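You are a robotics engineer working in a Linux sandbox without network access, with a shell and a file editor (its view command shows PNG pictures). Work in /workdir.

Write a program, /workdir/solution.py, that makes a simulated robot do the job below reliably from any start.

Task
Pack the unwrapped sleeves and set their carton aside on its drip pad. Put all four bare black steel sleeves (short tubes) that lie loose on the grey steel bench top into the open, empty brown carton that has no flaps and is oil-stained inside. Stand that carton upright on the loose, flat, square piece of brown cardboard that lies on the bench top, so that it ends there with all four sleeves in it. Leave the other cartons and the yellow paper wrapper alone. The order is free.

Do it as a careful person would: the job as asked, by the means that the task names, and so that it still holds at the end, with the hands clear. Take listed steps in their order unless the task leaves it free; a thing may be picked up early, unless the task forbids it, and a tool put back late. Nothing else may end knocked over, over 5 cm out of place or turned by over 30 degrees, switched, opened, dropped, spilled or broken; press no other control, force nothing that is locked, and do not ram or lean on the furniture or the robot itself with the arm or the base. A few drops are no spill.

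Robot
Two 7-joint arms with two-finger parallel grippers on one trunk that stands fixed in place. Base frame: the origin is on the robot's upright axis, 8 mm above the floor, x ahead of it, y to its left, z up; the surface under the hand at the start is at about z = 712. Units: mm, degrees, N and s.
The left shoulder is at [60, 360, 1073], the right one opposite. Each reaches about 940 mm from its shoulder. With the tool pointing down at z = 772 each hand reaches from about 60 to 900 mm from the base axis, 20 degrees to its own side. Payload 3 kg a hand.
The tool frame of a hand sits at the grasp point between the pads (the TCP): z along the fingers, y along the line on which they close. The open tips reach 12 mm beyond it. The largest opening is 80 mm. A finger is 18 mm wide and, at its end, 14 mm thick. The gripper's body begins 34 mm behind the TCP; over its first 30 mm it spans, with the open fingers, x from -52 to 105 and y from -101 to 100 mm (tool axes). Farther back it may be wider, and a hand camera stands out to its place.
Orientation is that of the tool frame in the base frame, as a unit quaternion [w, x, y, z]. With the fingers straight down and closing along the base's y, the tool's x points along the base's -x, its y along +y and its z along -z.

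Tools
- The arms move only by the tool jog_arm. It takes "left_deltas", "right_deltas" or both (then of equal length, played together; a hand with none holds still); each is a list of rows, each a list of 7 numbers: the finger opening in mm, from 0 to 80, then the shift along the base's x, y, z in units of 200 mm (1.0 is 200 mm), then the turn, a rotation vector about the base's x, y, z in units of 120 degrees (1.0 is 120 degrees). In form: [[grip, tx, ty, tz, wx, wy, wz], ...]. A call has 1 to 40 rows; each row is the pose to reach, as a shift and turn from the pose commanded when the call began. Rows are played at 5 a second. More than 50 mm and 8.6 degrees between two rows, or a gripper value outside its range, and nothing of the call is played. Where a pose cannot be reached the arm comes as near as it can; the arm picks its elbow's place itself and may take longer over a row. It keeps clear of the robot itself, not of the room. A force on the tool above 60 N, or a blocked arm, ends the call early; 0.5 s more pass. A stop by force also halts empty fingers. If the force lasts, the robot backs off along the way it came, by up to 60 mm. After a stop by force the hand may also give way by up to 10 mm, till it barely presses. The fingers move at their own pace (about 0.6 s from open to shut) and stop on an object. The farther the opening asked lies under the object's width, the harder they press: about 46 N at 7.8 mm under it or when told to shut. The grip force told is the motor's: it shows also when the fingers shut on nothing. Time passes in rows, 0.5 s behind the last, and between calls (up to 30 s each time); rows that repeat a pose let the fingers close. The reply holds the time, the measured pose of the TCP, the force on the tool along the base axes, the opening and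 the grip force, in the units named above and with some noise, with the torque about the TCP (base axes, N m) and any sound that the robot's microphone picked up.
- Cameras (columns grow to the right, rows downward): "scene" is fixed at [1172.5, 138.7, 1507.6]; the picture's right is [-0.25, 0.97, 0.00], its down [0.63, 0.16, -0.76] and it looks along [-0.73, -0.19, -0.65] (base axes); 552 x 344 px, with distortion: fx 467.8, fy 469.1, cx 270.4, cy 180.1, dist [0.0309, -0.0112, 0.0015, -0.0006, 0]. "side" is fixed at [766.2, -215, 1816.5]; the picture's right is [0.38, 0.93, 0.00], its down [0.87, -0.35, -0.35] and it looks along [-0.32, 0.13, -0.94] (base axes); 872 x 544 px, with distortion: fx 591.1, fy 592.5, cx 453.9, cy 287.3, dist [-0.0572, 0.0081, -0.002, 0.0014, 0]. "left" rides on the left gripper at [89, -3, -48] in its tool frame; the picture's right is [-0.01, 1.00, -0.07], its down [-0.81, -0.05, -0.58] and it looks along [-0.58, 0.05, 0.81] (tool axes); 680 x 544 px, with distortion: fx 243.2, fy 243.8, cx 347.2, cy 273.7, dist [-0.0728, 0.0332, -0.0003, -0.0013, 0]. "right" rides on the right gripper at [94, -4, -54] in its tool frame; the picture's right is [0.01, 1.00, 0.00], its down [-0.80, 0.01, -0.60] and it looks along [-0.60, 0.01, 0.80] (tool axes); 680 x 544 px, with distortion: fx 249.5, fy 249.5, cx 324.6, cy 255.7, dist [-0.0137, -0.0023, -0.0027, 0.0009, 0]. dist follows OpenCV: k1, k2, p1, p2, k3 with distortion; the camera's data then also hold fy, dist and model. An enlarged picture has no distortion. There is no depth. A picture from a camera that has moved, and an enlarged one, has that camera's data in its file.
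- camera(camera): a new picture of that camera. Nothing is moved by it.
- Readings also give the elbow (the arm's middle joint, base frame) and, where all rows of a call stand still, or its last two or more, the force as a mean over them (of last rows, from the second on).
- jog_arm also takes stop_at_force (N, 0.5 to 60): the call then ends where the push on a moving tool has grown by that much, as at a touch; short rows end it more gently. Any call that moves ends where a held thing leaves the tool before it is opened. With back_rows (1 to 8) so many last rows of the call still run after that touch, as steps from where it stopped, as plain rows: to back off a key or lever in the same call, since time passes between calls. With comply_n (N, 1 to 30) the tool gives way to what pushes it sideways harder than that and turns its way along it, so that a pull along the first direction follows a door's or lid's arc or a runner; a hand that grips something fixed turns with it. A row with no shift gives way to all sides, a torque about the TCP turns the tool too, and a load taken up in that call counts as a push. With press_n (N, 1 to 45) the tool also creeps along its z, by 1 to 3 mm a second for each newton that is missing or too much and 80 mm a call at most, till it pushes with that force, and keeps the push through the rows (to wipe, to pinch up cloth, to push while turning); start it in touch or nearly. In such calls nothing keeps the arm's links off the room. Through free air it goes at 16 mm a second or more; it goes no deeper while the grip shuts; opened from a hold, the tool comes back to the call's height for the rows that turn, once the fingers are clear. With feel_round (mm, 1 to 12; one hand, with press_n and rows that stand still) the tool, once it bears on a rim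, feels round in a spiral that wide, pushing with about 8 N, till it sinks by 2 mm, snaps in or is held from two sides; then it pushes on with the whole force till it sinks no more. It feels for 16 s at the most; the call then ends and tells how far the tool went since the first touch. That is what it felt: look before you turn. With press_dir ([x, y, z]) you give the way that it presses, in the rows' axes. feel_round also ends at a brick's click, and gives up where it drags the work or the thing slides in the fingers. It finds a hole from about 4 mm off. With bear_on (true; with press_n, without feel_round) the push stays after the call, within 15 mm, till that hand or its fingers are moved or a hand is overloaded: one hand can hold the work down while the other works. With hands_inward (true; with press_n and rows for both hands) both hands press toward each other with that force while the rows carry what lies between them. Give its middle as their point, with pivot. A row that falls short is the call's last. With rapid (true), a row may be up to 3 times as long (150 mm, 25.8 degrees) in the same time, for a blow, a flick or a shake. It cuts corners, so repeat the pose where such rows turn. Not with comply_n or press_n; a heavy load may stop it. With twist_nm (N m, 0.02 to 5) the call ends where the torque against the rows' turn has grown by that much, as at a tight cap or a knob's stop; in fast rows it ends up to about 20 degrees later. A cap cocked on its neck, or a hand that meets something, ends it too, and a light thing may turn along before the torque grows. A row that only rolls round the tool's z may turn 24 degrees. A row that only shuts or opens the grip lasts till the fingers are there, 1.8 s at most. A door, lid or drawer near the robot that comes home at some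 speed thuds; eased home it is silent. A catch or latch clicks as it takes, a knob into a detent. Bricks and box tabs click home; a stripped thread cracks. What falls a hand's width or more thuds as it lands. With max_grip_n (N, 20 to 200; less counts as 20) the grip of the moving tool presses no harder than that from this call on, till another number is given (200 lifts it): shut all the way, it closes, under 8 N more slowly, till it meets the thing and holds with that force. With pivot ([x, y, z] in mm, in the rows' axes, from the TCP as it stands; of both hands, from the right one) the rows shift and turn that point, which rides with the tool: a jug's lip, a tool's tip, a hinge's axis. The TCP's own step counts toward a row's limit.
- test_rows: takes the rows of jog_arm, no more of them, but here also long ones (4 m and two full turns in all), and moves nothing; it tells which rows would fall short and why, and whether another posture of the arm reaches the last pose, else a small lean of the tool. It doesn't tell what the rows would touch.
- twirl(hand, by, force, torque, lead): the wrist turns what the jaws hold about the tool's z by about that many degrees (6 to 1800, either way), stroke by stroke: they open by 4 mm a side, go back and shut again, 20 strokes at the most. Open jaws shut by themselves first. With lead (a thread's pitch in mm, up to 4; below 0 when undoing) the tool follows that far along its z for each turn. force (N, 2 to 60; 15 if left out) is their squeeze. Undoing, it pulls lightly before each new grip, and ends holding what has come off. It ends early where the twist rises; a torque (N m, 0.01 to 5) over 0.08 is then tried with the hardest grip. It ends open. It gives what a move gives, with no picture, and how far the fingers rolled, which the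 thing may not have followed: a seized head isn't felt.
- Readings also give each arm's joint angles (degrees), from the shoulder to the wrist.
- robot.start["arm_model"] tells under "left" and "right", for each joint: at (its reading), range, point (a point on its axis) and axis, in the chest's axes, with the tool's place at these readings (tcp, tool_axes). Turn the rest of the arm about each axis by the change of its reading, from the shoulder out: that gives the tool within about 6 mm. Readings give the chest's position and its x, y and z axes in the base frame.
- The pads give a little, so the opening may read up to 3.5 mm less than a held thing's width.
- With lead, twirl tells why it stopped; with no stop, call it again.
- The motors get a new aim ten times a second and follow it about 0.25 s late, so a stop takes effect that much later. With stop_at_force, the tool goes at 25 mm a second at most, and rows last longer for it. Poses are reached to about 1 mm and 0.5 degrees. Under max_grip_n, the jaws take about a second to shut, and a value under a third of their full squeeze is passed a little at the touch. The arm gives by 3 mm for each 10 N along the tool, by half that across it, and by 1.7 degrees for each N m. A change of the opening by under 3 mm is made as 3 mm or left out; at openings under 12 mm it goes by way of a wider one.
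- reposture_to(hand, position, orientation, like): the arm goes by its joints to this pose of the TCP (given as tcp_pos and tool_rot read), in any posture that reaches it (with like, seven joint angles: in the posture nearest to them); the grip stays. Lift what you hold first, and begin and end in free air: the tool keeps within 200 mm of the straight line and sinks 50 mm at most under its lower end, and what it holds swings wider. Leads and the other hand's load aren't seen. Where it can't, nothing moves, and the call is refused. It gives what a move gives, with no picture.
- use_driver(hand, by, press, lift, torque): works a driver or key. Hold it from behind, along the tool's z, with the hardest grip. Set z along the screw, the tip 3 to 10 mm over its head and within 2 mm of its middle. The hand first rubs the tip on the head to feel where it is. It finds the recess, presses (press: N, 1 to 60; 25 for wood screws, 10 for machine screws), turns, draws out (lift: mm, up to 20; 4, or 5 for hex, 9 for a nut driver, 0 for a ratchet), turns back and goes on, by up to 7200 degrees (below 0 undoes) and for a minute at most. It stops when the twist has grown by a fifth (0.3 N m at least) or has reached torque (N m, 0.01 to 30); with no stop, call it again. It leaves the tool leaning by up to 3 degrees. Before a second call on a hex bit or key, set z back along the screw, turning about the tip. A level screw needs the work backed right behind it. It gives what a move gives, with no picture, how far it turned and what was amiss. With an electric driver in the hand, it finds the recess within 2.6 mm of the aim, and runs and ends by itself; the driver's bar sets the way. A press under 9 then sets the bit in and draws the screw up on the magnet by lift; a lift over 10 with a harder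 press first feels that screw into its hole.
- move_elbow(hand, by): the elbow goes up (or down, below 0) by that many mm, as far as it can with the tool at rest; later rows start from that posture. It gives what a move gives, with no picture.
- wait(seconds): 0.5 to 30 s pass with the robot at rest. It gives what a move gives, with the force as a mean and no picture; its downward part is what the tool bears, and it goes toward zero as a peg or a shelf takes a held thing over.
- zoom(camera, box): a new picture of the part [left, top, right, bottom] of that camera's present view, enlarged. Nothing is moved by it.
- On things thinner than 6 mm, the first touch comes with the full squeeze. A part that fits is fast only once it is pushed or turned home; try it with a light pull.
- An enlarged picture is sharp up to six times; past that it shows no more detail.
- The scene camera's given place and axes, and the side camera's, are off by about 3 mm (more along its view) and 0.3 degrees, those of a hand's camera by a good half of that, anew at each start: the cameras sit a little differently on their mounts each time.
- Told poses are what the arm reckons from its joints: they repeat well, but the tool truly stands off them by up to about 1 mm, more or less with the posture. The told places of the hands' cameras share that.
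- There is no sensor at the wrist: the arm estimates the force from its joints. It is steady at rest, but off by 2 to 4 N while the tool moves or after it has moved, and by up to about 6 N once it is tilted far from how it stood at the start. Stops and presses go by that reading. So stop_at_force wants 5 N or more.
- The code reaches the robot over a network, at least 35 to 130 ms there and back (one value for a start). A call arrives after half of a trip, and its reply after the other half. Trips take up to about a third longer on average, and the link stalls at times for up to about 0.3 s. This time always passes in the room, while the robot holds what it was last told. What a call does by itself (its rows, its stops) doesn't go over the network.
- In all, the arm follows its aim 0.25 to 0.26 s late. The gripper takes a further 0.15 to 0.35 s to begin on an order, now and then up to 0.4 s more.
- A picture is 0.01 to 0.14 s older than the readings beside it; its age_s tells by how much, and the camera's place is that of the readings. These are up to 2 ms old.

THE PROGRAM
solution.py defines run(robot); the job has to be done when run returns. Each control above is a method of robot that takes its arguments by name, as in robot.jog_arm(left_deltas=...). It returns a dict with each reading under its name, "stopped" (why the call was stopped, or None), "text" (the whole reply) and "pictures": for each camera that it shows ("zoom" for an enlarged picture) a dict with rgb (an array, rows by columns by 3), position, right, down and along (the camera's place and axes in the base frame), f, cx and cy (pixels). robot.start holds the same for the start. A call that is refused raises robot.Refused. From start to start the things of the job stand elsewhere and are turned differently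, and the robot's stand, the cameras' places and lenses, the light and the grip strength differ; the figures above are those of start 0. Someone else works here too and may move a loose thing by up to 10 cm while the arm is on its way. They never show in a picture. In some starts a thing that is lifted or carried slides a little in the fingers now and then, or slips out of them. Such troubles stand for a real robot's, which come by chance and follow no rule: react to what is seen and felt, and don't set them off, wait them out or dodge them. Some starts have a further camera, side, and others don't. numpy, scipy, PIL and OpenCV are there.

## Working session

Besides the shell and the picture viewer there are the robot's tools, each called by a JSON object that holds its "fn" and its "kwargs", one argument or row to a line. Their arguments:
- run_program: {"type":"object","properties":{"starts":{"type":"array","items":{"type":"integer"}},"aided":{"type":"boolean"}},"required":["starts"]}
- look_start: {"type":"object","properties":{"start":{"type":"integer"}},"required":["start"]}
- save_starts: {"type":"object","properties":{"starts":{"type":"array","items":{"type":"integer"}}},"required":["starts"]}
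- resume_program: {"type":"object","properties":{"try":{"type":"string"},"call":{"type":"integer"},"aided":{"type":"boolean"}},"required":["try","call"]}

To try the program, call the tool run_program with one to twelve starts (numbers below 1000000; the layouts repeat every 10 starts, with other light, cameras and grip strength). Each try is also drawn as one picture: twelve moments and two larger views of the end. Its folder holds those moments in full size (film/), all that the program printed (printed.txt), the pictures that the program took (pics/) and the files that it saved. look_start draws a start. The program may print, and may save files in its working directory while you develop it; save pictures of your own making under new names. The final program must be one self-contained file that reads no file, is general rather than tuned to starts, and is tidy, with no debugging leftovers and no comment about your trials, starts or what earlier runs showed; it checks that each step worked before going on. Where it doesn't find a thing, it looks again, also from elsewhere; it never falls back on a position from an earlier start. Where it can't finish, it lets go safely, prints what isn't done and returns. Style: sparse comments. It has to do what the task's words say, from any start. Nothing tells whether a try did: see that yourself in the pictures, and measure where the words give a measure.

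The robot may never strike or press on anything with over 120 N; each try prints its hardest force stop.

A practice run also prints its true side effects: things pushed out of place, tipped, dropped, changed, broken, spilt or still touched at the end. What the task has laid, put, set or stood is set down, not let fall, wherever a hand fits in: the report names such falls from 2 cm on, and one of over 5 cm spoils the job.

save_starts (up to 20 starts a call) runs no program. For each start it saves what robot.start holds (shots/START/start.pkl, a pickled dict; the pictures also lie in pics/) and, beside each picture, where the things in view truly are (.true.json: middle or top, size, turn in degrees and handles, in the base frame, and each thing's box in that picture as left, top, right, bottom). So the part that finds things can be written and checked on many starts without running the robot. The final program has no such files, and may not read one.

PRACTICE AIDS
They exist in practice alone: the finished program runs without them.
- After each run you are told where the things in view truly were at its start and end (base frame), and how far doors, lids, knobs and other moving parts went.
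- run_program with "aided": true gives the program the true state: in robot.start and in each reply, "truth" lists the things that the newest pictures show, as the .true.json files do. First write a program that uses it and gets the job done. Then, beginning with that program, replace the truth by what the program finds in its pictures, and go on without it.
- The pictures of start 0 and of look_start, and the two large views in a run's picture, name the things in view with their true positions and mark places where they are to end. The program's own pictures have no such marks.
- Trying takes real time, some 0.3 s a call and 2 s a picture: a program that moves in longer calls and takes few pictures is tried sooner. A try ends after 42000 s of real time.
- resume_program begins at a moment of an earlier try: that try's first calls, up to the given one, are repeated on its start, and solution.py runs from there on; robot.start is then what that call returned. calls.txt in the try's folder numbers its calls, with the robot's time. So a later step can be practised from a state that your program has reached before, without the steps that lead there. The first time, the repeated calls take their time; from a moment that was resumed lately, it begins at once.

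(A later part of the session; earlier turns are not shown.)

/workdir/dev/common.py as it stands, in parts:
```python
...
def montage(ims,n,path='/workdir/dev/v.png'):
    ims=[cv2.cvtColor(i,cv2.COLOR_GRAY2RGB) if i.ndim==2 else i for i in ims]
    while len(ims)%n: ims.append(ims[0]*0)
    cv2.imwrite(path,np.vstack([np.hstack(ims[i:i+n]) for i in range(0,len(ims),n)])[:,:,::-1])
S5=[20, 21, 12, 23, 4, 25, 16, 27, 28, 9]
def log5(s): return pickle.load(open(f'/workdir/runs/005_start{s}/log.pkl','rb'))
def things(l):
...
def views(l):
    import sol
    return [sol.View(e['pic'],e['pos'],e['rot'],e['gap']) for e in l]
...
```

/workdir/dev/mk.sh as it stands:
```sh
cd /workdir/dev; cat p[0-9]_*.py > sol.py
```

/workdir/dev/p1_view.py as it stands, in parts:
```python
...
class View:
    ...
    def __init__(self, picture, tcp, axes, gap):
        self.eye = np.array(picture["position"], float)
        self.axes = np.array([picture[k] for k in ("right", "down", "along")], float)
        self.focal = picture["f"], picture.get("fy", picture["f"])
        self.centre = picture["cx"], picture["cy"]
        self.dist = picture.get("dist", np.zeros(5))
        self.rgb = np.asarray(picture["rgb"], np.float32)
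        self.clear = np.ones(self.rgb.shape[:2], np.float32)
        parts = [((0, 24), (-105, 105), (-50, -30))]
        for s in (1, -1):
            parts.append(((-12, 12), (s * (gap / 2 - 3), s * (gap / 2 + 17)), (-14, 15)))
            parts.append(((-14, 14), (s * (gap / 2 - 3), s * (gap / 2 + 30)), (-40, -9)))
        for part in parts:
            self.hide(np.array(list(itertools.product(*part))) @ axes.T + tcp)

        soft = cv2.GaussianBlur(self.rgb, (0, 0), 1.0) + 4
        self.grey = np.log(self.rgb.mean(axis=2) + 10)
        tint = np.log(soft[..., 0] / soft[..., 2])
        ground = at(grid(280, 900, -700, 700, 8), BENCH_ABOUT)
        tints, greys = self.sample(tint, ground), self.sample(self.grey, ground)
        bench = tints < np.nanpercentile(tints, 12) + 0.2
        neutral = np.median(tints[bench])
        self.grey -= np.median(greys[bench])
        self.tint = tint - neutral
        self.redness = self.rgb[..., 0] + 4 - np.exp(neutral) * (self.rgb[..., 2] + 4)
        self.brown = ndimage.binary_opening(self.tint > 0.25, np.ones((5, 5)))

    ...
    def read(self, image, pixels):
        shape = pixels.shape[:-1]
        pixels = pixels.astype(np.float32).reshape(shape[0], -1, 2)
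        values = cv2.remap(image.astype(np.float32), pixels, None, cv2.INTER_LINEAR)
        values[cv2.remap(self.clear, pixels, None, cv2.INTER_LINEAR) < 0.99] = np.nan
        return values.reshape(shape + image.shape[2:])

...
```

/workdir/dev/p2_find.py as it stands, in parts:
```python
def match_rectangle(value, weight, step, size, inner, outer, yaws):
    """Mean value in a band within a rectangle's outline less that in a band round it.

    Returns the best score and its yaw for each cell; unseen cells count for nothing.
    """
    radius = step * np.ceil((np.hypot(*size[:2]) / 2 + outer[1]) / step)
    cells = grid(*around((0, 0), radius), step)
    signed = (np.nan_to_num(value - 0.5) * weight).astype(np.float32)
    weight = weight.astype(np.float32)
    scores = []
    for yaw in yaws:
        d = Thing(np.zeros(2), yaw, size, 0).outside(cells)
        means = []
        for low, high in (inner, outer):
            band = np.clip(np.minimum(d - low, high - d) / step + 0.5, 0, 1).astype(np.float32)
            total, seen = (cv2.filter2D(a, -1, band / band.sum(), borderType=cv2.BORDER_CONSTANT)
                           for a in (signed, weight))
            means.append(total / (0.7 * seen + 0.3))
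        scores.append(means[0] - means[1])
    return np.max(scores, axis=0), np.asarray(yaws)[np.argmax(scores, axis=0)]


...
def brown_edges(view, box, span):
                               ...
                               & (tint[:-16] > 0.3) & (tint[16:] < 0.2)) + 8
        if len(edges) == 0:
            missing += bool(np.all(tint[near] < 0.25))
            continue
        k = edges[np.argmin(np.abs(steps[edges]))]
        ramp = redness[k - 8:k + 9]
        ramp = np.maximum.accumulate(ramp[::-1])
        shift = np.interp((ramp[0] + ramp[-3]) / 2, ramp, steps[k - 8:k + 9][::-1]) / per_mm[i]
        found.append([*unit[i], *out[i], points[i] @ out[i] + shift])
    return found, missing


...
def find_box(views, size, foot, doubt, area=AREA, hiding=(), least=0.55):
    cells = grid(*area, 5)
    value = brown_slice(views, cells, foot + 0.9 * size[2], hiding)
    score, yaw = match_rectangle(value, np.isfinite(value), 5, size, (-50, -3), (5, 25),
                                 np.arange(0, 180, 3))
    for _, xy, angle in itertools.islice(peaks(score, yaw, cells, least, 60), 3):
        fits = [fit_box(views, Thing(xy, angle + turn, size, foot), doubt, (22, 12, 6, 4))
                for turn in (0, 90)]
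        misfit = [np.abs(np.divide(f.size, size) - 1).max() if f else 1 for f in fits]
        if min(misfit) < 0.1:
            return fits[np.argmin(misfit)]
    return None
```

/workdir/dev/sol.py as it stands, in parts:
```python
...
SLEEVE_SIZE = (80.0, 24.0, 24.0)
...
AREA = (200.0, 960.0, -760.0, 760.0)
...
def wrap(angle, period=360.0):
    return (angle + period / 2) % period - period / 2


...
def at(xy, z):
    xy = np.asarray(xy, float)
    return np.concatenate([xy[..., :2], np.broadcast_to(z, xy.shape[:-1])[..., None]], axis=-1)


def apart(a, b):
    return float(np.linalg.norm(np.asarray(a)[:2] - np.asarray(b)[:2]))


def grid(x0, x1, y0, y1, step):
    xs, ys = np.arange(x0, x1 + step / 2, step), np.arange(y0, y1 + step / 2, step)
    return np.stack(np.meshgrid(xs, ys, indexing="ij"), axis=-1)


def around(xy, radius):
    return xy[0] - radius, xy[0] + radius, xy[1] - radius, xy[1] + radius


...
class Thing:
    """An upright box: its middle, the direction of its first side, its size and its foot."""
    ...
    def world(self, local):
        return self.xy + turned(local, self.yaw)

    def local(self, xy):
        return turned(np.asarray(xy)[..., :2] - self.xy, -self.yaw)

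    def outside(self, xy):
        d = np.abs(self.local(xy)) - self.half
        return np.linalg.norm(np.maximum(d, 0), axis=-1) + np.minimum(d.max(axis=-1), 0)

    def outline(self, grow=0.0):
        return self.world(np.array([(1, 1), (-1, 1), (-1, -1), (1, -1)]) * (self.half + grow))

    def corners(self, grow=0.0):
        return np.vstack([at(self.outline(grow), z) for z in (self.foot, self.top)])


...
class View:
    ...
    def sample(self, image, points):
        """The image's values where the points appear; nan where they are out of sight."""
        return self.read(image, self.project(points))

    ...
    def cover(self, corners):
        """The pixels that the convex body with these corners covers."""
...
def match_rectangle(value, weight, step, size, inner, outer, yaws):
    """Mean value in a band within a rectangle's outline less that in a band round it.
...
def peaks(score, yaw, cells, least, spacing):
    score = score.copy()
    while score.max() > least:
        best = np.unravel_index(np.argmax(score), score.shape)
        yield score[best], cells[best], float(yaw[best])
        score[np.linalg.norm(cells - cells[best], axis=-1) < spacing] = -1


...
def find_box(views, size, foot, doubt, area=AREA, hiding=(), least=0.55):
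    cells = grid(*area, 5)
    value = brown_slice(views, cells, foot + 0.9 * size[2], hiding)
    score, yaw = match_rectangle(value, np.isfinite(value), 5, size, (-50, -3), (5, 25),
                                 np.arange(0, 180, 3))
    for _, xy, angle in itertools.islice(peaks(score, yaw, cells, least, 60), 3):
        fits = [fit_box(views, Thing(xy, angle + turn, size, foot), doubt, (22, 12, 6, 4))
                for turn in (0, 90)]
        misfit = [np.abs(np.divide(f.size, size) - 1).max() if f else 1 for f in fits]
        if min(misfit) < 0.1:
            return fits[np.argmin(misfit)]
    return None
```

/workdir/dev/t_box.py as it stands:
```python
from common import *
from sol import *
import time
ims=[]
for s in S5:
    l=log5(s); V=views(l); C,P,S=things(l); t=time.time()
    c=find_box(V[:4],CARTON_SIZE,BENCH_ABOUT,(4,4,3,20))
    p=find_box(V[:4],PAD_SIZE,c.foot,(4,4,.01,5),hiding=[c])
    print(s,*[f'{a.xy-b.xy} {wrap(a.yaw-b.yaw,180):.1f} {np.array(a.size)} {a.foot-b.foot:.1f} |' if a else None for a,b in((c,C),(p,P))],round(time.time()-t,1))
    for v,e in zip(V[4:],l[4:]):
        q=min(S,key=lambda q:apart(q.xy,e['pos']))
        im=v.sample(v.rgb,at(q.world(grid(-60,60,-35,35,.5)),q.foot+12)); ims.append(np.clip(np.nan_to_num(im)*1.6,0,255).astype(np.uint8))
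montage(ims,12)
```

View /workdir/dev/v.png

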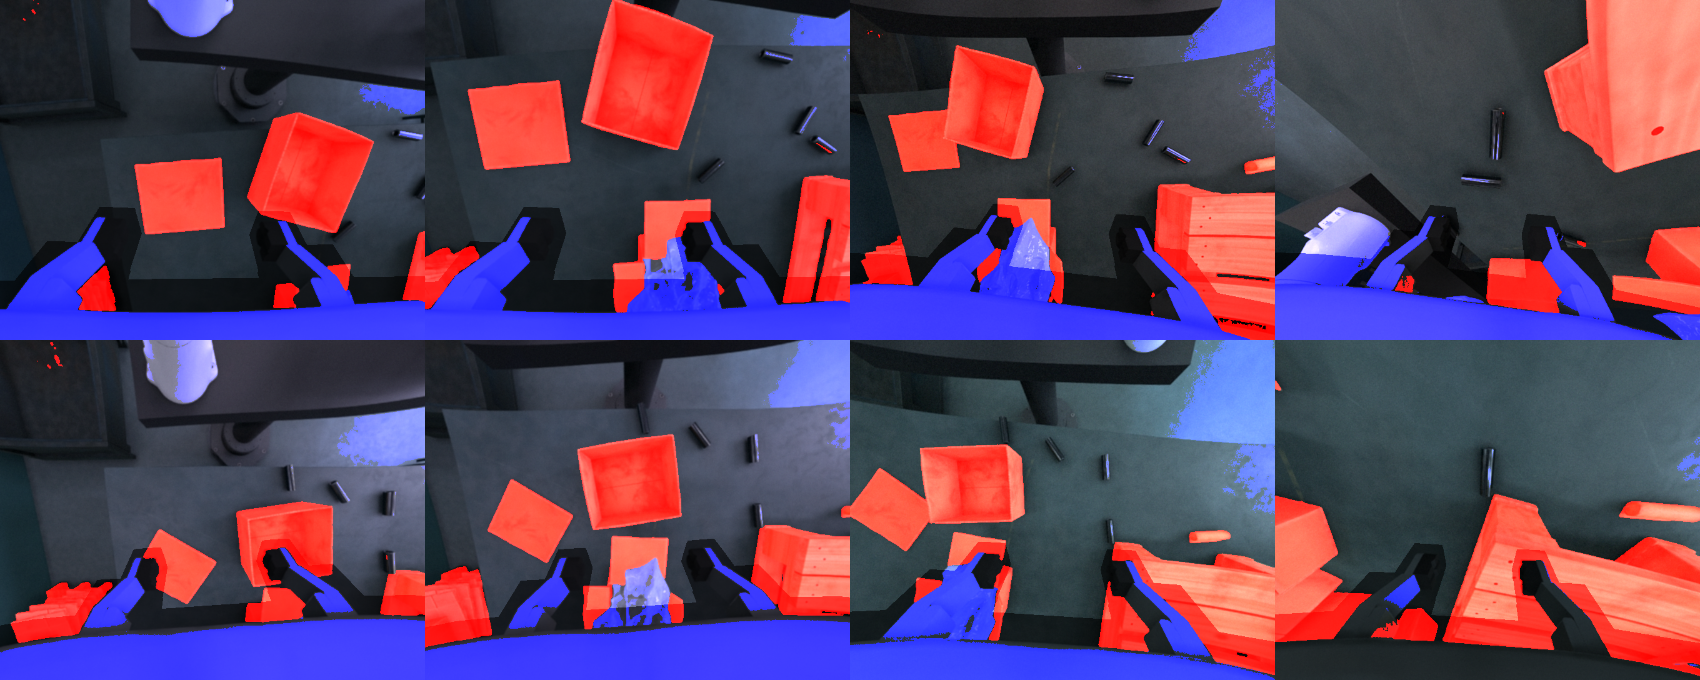

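```bash
cd /workdir/dev; sed -i 's/self.centre = picture\["cx"\], picture\["cy"\]/self.centre = picture["cx"] - 0.5, picture["cy"] - 0.5/' p1_view.py
python3 - <<'E'
s=open('p2_find.py').read()
s=s.replace("""        found.append([*unit[i], *out[i], points[i] @ out[i] + shift])
""","""        if np.isfinite(ramp).all():
            found.append([*unit[i], *out[i], points[i] @ out[i] + shift])
""")
open('p2_find.py','w').write(s)
E
sh mk.sh; python3 -W ignore t_box.py
```

```text
20 [-0.56  0.79] -0.3 [196.21 223.73 114.26] 2.3 | [-1.12  2.46] -0.2 [197.19 224.78   5.  ] 1.6 | 1.4
21 [-0.73 -1.97] 0.0 [197.05 226.85 112.46] 1.3 | [-1.68  0.57] 0.0 [196.29 222.62   5.  ] 3.3 | 1.3
12 [ 0.17 -1.84] -0.2 [196.1  224.22 113.43] 3.3 | [-1.22 -1.36] -0.4 [197.82 224.7    5.  ] 0.5 | 1.3
23 [1.64 1.86] -0.1 [194.15 223.98 114.56] 3.0 | [0.21 2.26] 0.4 [197.65 224.38   5.  ] 1.4 | 1.3
4 [-1.38 -0.38] -0.4 [196.59 225.21 114.78] 1.7 | [-0.02 -1.19] -0.0 [199.84 225.77   5.  ] -0.3 | 1.2
25 [-1.46 -2.03] 0.4 [195.32 226.42 113.85] 0.4 | [-1.88 -1.31] -0.5 [198.05 225.29   5.  ] -1.5 | 1.2
16 [ 0.7  -2.53] -0.5 [195.59 224.33 113.86] 0.9 | [ 1.08 -1.57] -0.3 [196.37 224.49   5.  ] -2.6 | 1.2
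27 [-0.07  0.34] 0.3 [195.16 227.02 113.37] 3.5 | [-2.88 -1.18] 0.4 [197.55 224.63   5.  ] 2.8 | 1.3
28 [ 0.51 -1.34] -0.3 [196.55 225.29 115.41] -0.8 | [-0.21  0.57] 0.4 [196.55 223.91   5.  ] 2.1 | 1.3
9 [0.26 0.51] 0.6 [195.3  224.23 113.23] 3.6 | [0.04 2.22] 0.0 [196.21 224.15   5.  ] 2.9 | 1.3
```

View /workdir/dev/v.png

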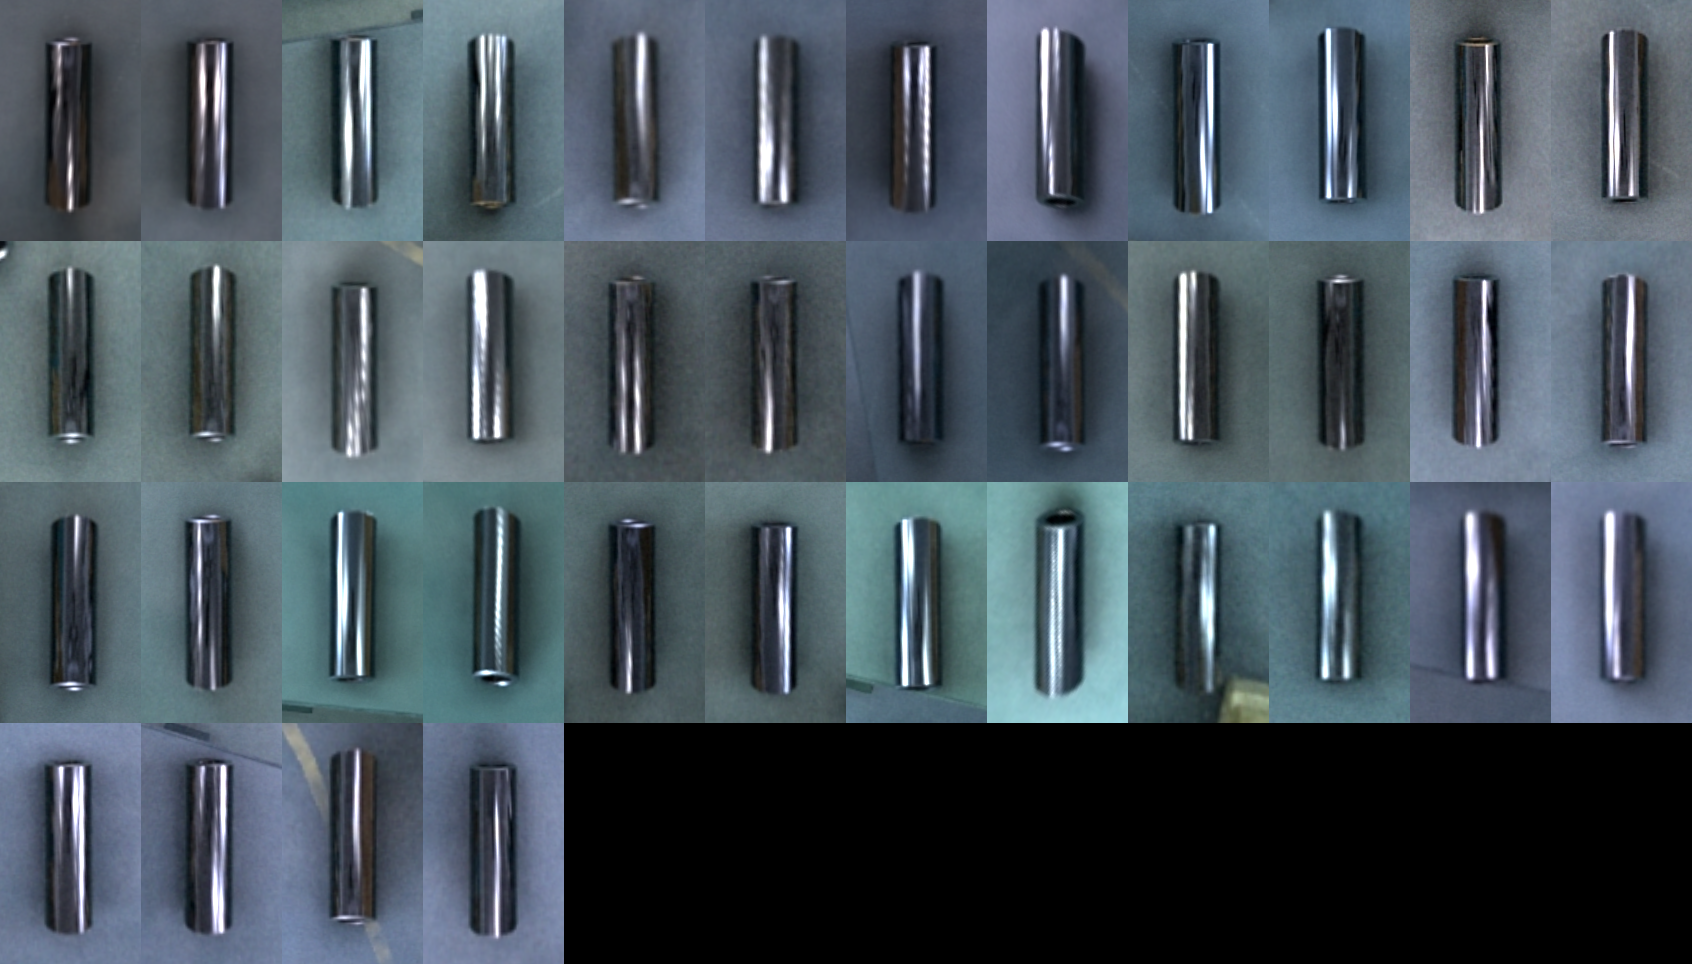

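```bash
cd /workdir/dev; cat > p3_sleeve.py <<'E'
def disc(diameter):
    n = 2 * int(diameter / 2) + 1
    return cv2.getStructuringElement(cv2.MORPH_ELLIPSE, (n, n))


def contrast(values, width):
    """Each value less the median of its surroundings; nan stays nan."""
    unseen = np.isnan(values)
    if unseen.all():
        return values
    share = cv2.GaussianBlur((~unseen).astype(np.float32), (0, 0), width / 3)
    smooth = cv2.GaussianBlur(np.nan_to_num(values), (0, 0), width / 3) / (share + 1e-6)
    levels = np.clip(128 + 64 * np.where(unseen, smooth, values), 0, 255).round().astype(np.uint8)
    return values - (cv2.medianBlur(levels, 2 * int(width / 2) + 1) / 64 - 2)


def steel_marks(view, points, step):
    """Near 1 where something much darker or shinier than the bench shows."""
    grey = view.sample(view.grey, points)
    brown = (view.sample(view.brown, points) > 0.5).astype(np.uint8)
    brown = cv2.dilate(cv2.morphologyEx(brown, cv2.MORPH_OPEN, disc(16 / step)), disc(5 / step))
    grey[brown > 0] = np.nan
    marks = np.clip((np.abs(contrast(grey, 70 / step)) - 0.1) / 0.25, 0, 1)
    closed = cv2.morphologyEx(np.nan_to_num(marks), cv2.MORPH_CLOSE, disc(10 / step))
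    return np.where(np.isnan(grey), np.nan, closed)


def find_sleeves(views, bench, area=AREA, step=2.5, least=0.35):
    """Sleeves on the bench with their scores, the clearest first."""
    cells = grid(*area, step)
    points = at(cells, bench + SLEEVE_SIZE[2] / 2)
    total, weight = 0.0, 1e-9
    for view in views:
        marks = steel_marks(view, points, step)
        steep = (view.eye[2] - bench) / np.linalg.norm(points - view.eye, axis=-1)
        share = np.isfinite(marks) * (steep > 0.55) * steep ** 4
        total, weight = total + share * np.nan_to_num(marks), weight + share
    score, yaw = match_rectangle(total / weight, weight > 0.01, step, (83, 25), (-9, 0), (0, 12),
                                 np.arange(0, 180, 2 * step))
    return [(s, Thing(xy, angle, SLEEVE_SIZE, bench))
            for s, xy, angle in peaks(score, yaw, cells, least, (130, 40))]


class Space:
    """The room above the bench, taken for occupied until a picture shows the bench through it."""
    STEP = 6.0

    def __init__(self, bench):
        self.bench = bench
        self.cells = grid(AREA[0] + 60, AREA[1] + 60, AREA[2] - 60, AREA[3] + 60, self.STEP)
        self.levels = np.arange(12.0, 205.0, 2 * self.STEP)
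        self.points = np.stack([at(self.cells, bench + h) for h in self.levels], axis=2)
        self.full = np.ones(self.points.shape[:3], bool)
        self.distance = None

    def carve(self, view, carton, pad):
        solid = (view.brown | (view.grey > 0.5)).astype(np.uint8)
        solid = cv2.morphologyEx(solid, cv2.MORPH_CLOSE, disc(3))
        solid = cv2.morphologyEx(solid, cv2.MORPH_OPEN, disc(9)) | view.brown
        solid[view.cover(pad.corners(6))] = 0
        behind = view.cover(carton.corners(5))
        self.full &= ~(view.sample(solid | behind, self.points) < 0.5)
        lid = view.sample(view.cover(at(carton.outline(6), carton.top)), self.points) > 0.5
        self.full &= ~(lid & (self.points[..., 2] > carton.top))
        self.full[(carton.outside(self.cells) < 8) | (pad.outside(self.cells) < 0)] = False
        self.distance = None

    def heights(self):
        standing = np.logical_or.accumulate(self.full[..., ::-1], axis=2)
        heights = standing.sum(axis=2) * 2 * self.STEP
        heights = ndimage.grey_closing(ndimage.grey_opening(heights, 3), 3)
        return np.where(heights > 0, heights + self.STEP, 0)

    def clearance(self, points):
        """How far the points are from whatever stands on the bench, the job's own things aside."""
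        if self.distance is None:
            free = np.arange(0, 330, self.STEP) >= self.heights()[..., None]
            inside = ndimage.distance_transform_edt(~free)
            self.distance = self.STEP * np.where(free, ndimage.distance_transform_edt(free) - 0.5,
                                                 0.5 - inside)
        index = (points - (*self.cells[0, 0], self.bench + self.STEP / 2)) / self.STEP
        return ndimage.map_coordinates(self.distance, np.moveaxis(index, -1, 0), order=1,
                                       mode="nearest")


E
python3 - <<'E'
s=open('p2_find.py').read()
s=s.replace("score[np.linalg.norm(cells - cells[best], axis=-1) < spacing] = -1","score[Thing(cells[best], yaw[best], spacing, 0).outside(cells) < 0] = -1").replace("least, 60), 3)","least, (120, 120)), 3)")
open('p2_find.py','w').write(s)
E
sh mk.sh; cat > t_sl.py <<'E'
from common import *
from sol import *
import time
ims=[]
for s in S5:
    l=log5(s); V=views(l); C,P,S=things(l); t=time.time()
    F=find_sleeves(V[:4],C.foot,least=.2)
    def d(q):
        m=min(S,key=lambda m:apart(m.xy,q.xy)); return m,apart(m.xy,q.xy)
    print(s,' '.join(f'{sc:.2f}:'+(f'{d(q)[1]:.0f}' if d(q)[1]<25 else f'X{q.xy}') for sc,q in F[:7]),round(time.time()-t,1),end=' || ')
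    for v,e in zip(V[4:],l[4:]):
        m=min(S,key=lambda q:apart(q.xy,e['pos']))
        sc,q=min(find_sleeves([v],C.foot,around(m.xy,130),1.0),key=lambda f:apart(f[1].xy,m.xy))
        print(f'{sc:.2f}',m.local(q.xy).round(0),round(wrap(q.yaw-m.yaw,180)),end='; ')
    t=time.time();sp=Space(C.foot)
    for v in V[:6]: sp.carve(v,C,P)
    sp.clearance(np.zeros((1,3))); print(round(time.time()-t,1))
    im=cv2.applyColorMap(cv2.resize((sp.heights()*1.2).astype(np.uint8),None,fx=2,fy=2,interpolation=0),cv2.COLORMAP_TURBO)[:,:,::-1].copy()
    for q in S+[C,P]: cv2.polylines(im,[((q.outline()-sp.cells[0,0])/3+1)[:,::-1].astype(np.int32)],True,(255,255,255))
    ims.append(im)
montage(ims[1:],3)
E
python3 -W ignore t_sl.py
```

```text
20 0.82:2 0.78:1 0.66:0 0.63:2 0.49:X[720.  -57.5] 0.39:X[750.  -87.5] 0.37:X[ 607.5 -430. ] 2.5 || 0.85 [1. 0.] -2; 0.77 [ 1. -2.] 0; 0.78 [0. 0.] 0; 0.78 [ 2. -1.] -1; 0.7
21 0.66:4 0.66:6 0.61:4 0.55:5 0.45:X[ 762.5 -265. ] 0.42:X[ 787.5 -295. ] 0.40:X[ 322.5 -720. ] 2.4 || 0.87 [0. 1.] 1; 0.75 [2. 2.] 1; 0.75 [ 2. -2.] -1; 0.70 [2. 5.] 5; 0.7
12 0.81:4 0.71:4 0.70:3 0.69:3 0.48:X[ 835. -660.] 0.44:X[ 862.5 -632.5] 0.43:X[330. 725.] 2.5 || 0.80 [ 1. -2.] 1; 0.79 [-1.  2.] 1; 0.83 [ 2. -1.] 1; 0.79 [-1.  3.] 2; 0.8
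23 0.82:2 0.78:2 0.73:3 0.61:2 0.52:X[ 792.5 -622.5] 0.41:X[ 347.5 -137.5] 0.38:X[ 820. -595.] 2.5 || 0.86 [-2.  1.] -1; 0.85 [-4.  0.] -1; 0.84 [2. 1.] 0; 0.76 [-1.  0.] 2; 0.7
4 0.68:1 0.66:1 0.66:4 0.59:1 0.38:X[742.5 -32.5] 0.37:X[880. 345.] 0.37:X[ 685.  -647.5] 2.6 || 0.74 [ 1. -1.] 0; 0.79 [ 2. -1.] 0; 0.84 [-0.  3.] 0; 0.81 [1. 2.] 1; 0.7
25 0.80:2 0.70:2 0.70:2 0.68:0 0.61:X[ 225. -720.] 0.53:X[ 792.5 -697.5] 0.48:X[ 762.5 -722.5] 2.5 || 0.79 [-0.  0.] 1; 0.88 [0. 1.] 0; 0.83 [-2. -2.] -1; 0.80 [1. 2.] 0; 0.7
16 0.77:2 0.71:2 0.66:4 0.58:4 0.49:X[285. 735.] 0.40:X[ 287.5 -597.5] 0.39:X[445.  -87.5] 2.8 || 0.88 [1. 2.] -1; 0.81 [-1. -0.] 0; 0.79 [-3.  2.] 0; 0.75 [-2.  2.] -1; 0.7
27 0.71:2 0.67:1 0.65:1 0.62:1 0.37:X[ 432.5 -270. ] 0.37:X[ 605.  -372.5] 0.37:X[ 717.5 -710. ] 2.7 || 0.85 [ 1. -2.] 0; 0.77 [ 2. -2.] 1; 0.86 [2. 2.] 1; 0.78 [3. 2.] -1; 0.8
28 0.63:0 0.63:2 0.61:5 0.55:X[727.5 -80. ] 0.48:X[ 242.5 -720. ] 0.44:X[ 787.5 -687.5] 0.41:X[760. -55.] 2.7 || 0.72 [-0. -2.] 2; 0.74 [-1.  1.] 0; 0.81 [-2.  2.] 0; 0.77 [-1.  2.] 2; 0.8
9 0.72:1 0.70:3 0.67:2 0.63:3 0.48:X[ 797.5 -667.5] 0.44:X[ 237.5 -720. ] 0.44:X[ 770.  -692.5] 2.6 || 0.75 [ 0. -2.] 2; 0.79 [ 2. -2.] 1; 0.82 [-3.  1.] 0; 0.81 [ 2. -0.] 1; 0.8
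```

View /workdir/dev/v.png

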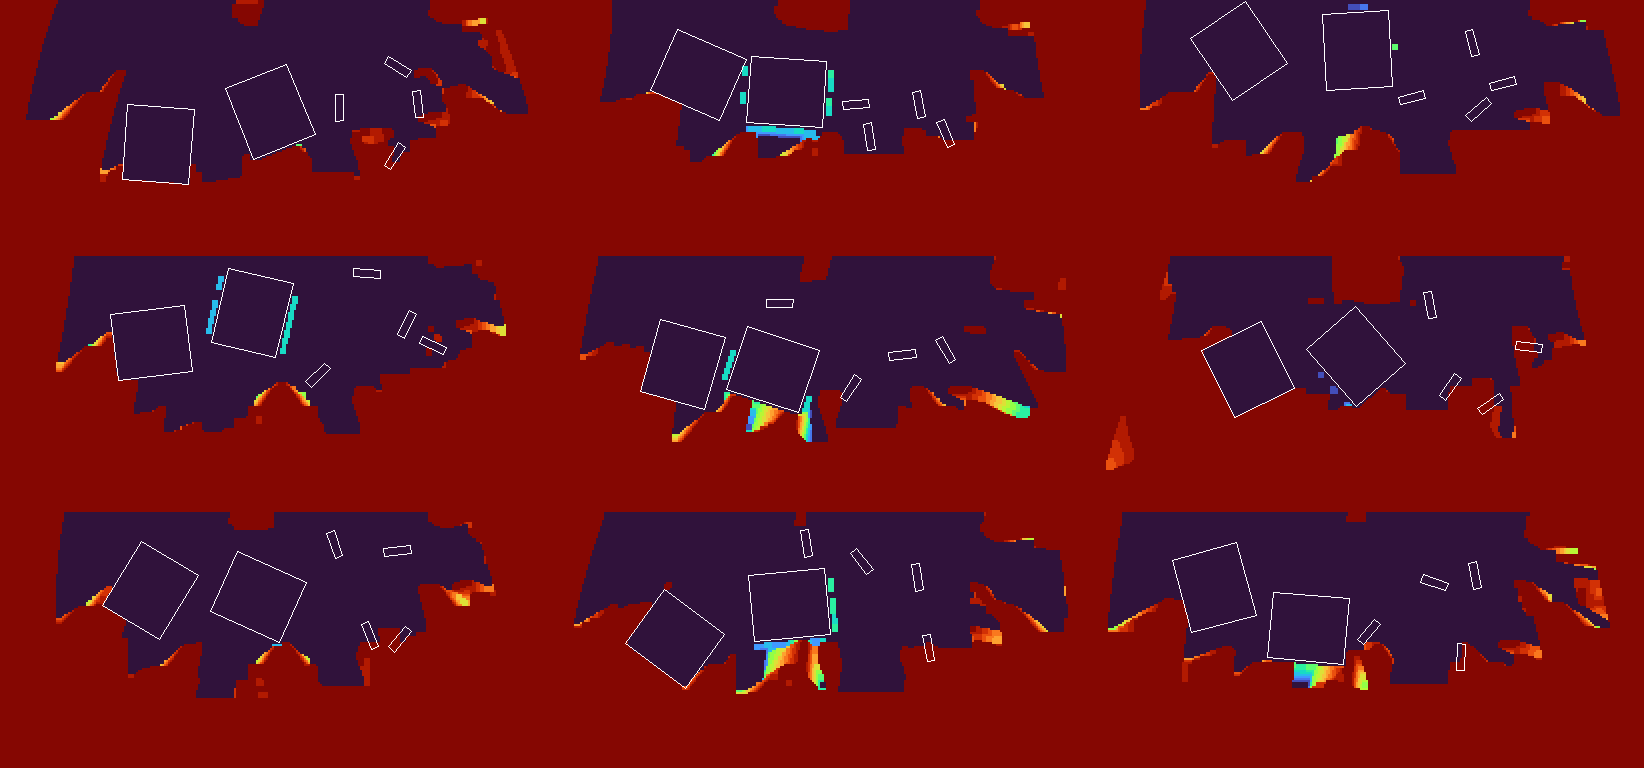

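```bash
cd /workdir/dev; python3 - <<'E'
s=open('p3_sleeve.py').read()
a=s.index('def steel_marks'); b=s.index('class Space')
s=s[:a]+'''def steel_marks(view, points, step):
    """Near 1 where something dark with shiny streaks shows on the bench."""
    grey = view.sample(view.grey, points)
    other = ((view.sample(view.brown, points) > 0.5) | (grey > 0.7)).astype(np.uint8)
    other = cv2.dilate(cv2.morphologyEx(other, cv2.MORPH_OPEN, disc(20 / step)), disc(5 / step))
    grey[other > 0] = np.nan
    change = np.nan_to_num(contrast(grey, 70 / step))
    dark, shiny = (np.clip((sign * change - 0.1) / 0.25, 0, 1) for sign in (-1, 1))
    marks = np.maximum(dark, np.minimum(shiny, cv2.dilate(dark, disc(20 / step))))
    return np.where(np.isnan(grey), np.nan, cv2.morphologyEx(marks, cv2.MORPH_CLOSE, disc(12 / step)))


def stands_out(marks, cells, sleeve):
    """The marks' mean on a sleeve less their mean on its worst side."""
    def mean(*area):
        index = (sleeve.world(grid(*area, 2)) - cells[0, 0]) / (cells[1, 1] - cells[0, 0])
        values = ndimage.map_coordinates(marks, index.T, order=0, cval=np.nan)
        return np.nan_to_num(values, nan=0.25).mean()

    sides = (-36, 36, 20, 26), (-36, 36, -26, -20), (49, 57, -14, 14), (-57, -49, -14, 14)
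    return mean(-36, 36, -10, 10) - max(mean(*side) for side in sides)


def find_sleeves(views, bench, area=AREA, step=2.5, least=0.3):
    """Sleeves on the bench with their scores, the clearest first."""
    cells = grid(*area, step)
    points = at(cells, bench + SLEEVE_SIZE[2] / 2)
    total, weight = 0.0, 1e-9
    for view in views:
        marks = steel_marks(view, points, step)
        steep = (view.eye[2] - bench) / np.linalg.norm(points - view.eye, axis=-1)
        share = np.isfinite(marks) * (steep > 0.55) * steep ** 4
        total, weight = total + share * np.nan_to_num(marks), weight + share
    marks = np.where(weight > 0.01, total / weight, np.nan)
    score, yaw = match_rectangle(marks, step, (83, 25), (-9, 0), (0, 12), np.arange(0, 180, 2 * step))
    found = []
    for match, xy, angle in peaks(score, yaw, cells, least, (130, 40)):
        sleeve = Thing(xy, angle, SLEEVE_SIZE, bench)
        found.append(((match + stands_out(marks, cells, sleeve)) / 2, sleeve))
    return sorted((f for f in found if f[0] > least), key=lambda f: -f[0])


'''+s[b:]
open('p3_sleeve.py','w').write(s)
s=open('p2_find.py').read()
s=s.replace("def match_rectangle(value, weight, step","def match_rectangle(value, step").replace("""(np.nan_to_num(value - 0.5) * weight).astype(np.float32)
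    weight = weight.astype""","""np.nan_to_num(value - 0.5).astype(np.float32)
    weight = np.isfinite(value).astype""").replace("""match_rectangle(value, np.isfinite(value), 5, size, (-50, -3), (5, 25),
                                 np.arange(0, 180, 3))""","match_rectangle(value, 5, size, (-50, -3), (5, 25), np.arange(0, 180, 3))")
open('p2_find.py','w').write(s)
E
sh mk.sh; sed -i 's/F\[:7\]/F[:6]/' t_sl.py; python3 -W ignore t_sl.py; cd ../runs/003_start0/pics;  python3 -c "
import sys; sys.path.insert(0,'/workdir/dev')
from common import *
montage([cv2.resize(cv2.imread(f'{n}_right.png')[:,:,::-1],(510,408)) for n in ['003','009','024','029','059','071']],3)"
```

```text
20 0.87:2 0.81:1 0.69:0 0.64:2 0.31:X[ 290. -265.] 0.24:X[310.  90.] 2.9 || 0.87 [1. 0.] -2; 0.86 [ 1. -2.] 0; 0.85 [0. 0.] 0; 0.81 [ 2. -1.] -1; 0.9
21 0.65:6 0.65:4 0.64:6 0.59:7 0.45:X[ 322.5 -720. ] 0.29:X[ 305.  -757.5] 2.7 || 0.93 [0. 1.] 1; 0.82 [2. 2.] 1; 0.82 [ 2. -2.] -1; 0.79 [2. 5.] 5; 0.8
12 0.86:4 0.74:3 0.72:4 0.69:3 0.46:X[330. 725.] 0.35:X[297.5 752.5] 2.9 || 0.87 [ 1. -2.] 1; 0.86 [-1.  2.] 1; 0.80 [ 2. -1.] 1; 0.86 [-1.  3.] 2; 0.8
23 0.85:2 0.82:3 0.74:2 0.59:2 0.36:X[ 792.5 -622.5] 0.28:X[ 247.5 -525. ] 2.6 || 0.87 [-2.  1.] -1; 0.92 [-4.  0.] -1; 0.88 [2. 1.] 0; 0.86 [-1.  0.] 2; 0.8
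4 0.74:1 0.72:1 0.70:4 0.58:1 0.30:X[ 297.5 -257.5] 0.28:X[ 315.  -637.5] 2.9 || 0.81 [ 1. -1.] 0; 0.84 [ 2. -1.] 0; 0.81 [-0.  3.] 0; 0.87 [1. 2.] 1; 0.8
25 0.78:2 0.75:2 0.70:0 0.69:2 0.48:X[ 225. -720.] 0.39:X[805. 295.] 2.7 || 0.85 [-0.  0.] 1; 0.93 [0. 1.] 0; 0.84 [-2. -2.] -1; 0.89 [1. 2.] 0; 0.8
16 0.74:2 0.72:4 0.66:2 0.63:4 0.46:X[285. 735.] 0.37:X[ 325.  -692.5] 3.1 || 0.92 [1. 2.] -1; 0.88 [-1. -0.] 0; 0.81 [-3.  2.] 0; 0.80 [-2.  2.] -1; 0.8
27 0.73:2 0.70:2 0.66:1 0.62:1 0.33:X[ 327.5 -695. ] 0.31:X[ 300.  -257.5] 2.6 || 0.92 [ 1. -2.] 0; 0.84 [ 2. -2.] 1; 0.92 [2. 2.] 1; 0.54 [3. 2.] -1; 0.8
28 0.58:0 0.58:2 0.56:5 0.47:X[342.5 727.5] 0.37:X[ 242.5 -720. ] 0.37:2 3.0 || 0.71 [-0. -2.] 2; 0.82 [-1.  1.] 0; 0.89 [-2.  2.] 0; 0.86 [-1.  2.] 2; 0.8
9 0.79:1 0.77:3 0.68:2 0.60:3 0.44:X[385.  722.5] 0.35:X[355.  757.5] 2.9 || 0.82 [ 0. -2.] 2; 0.71 [ 2. -2.] 1; 0.88 [-3.  1.] 0; 0.74 [ 2. -0.] 1; 0.8
```

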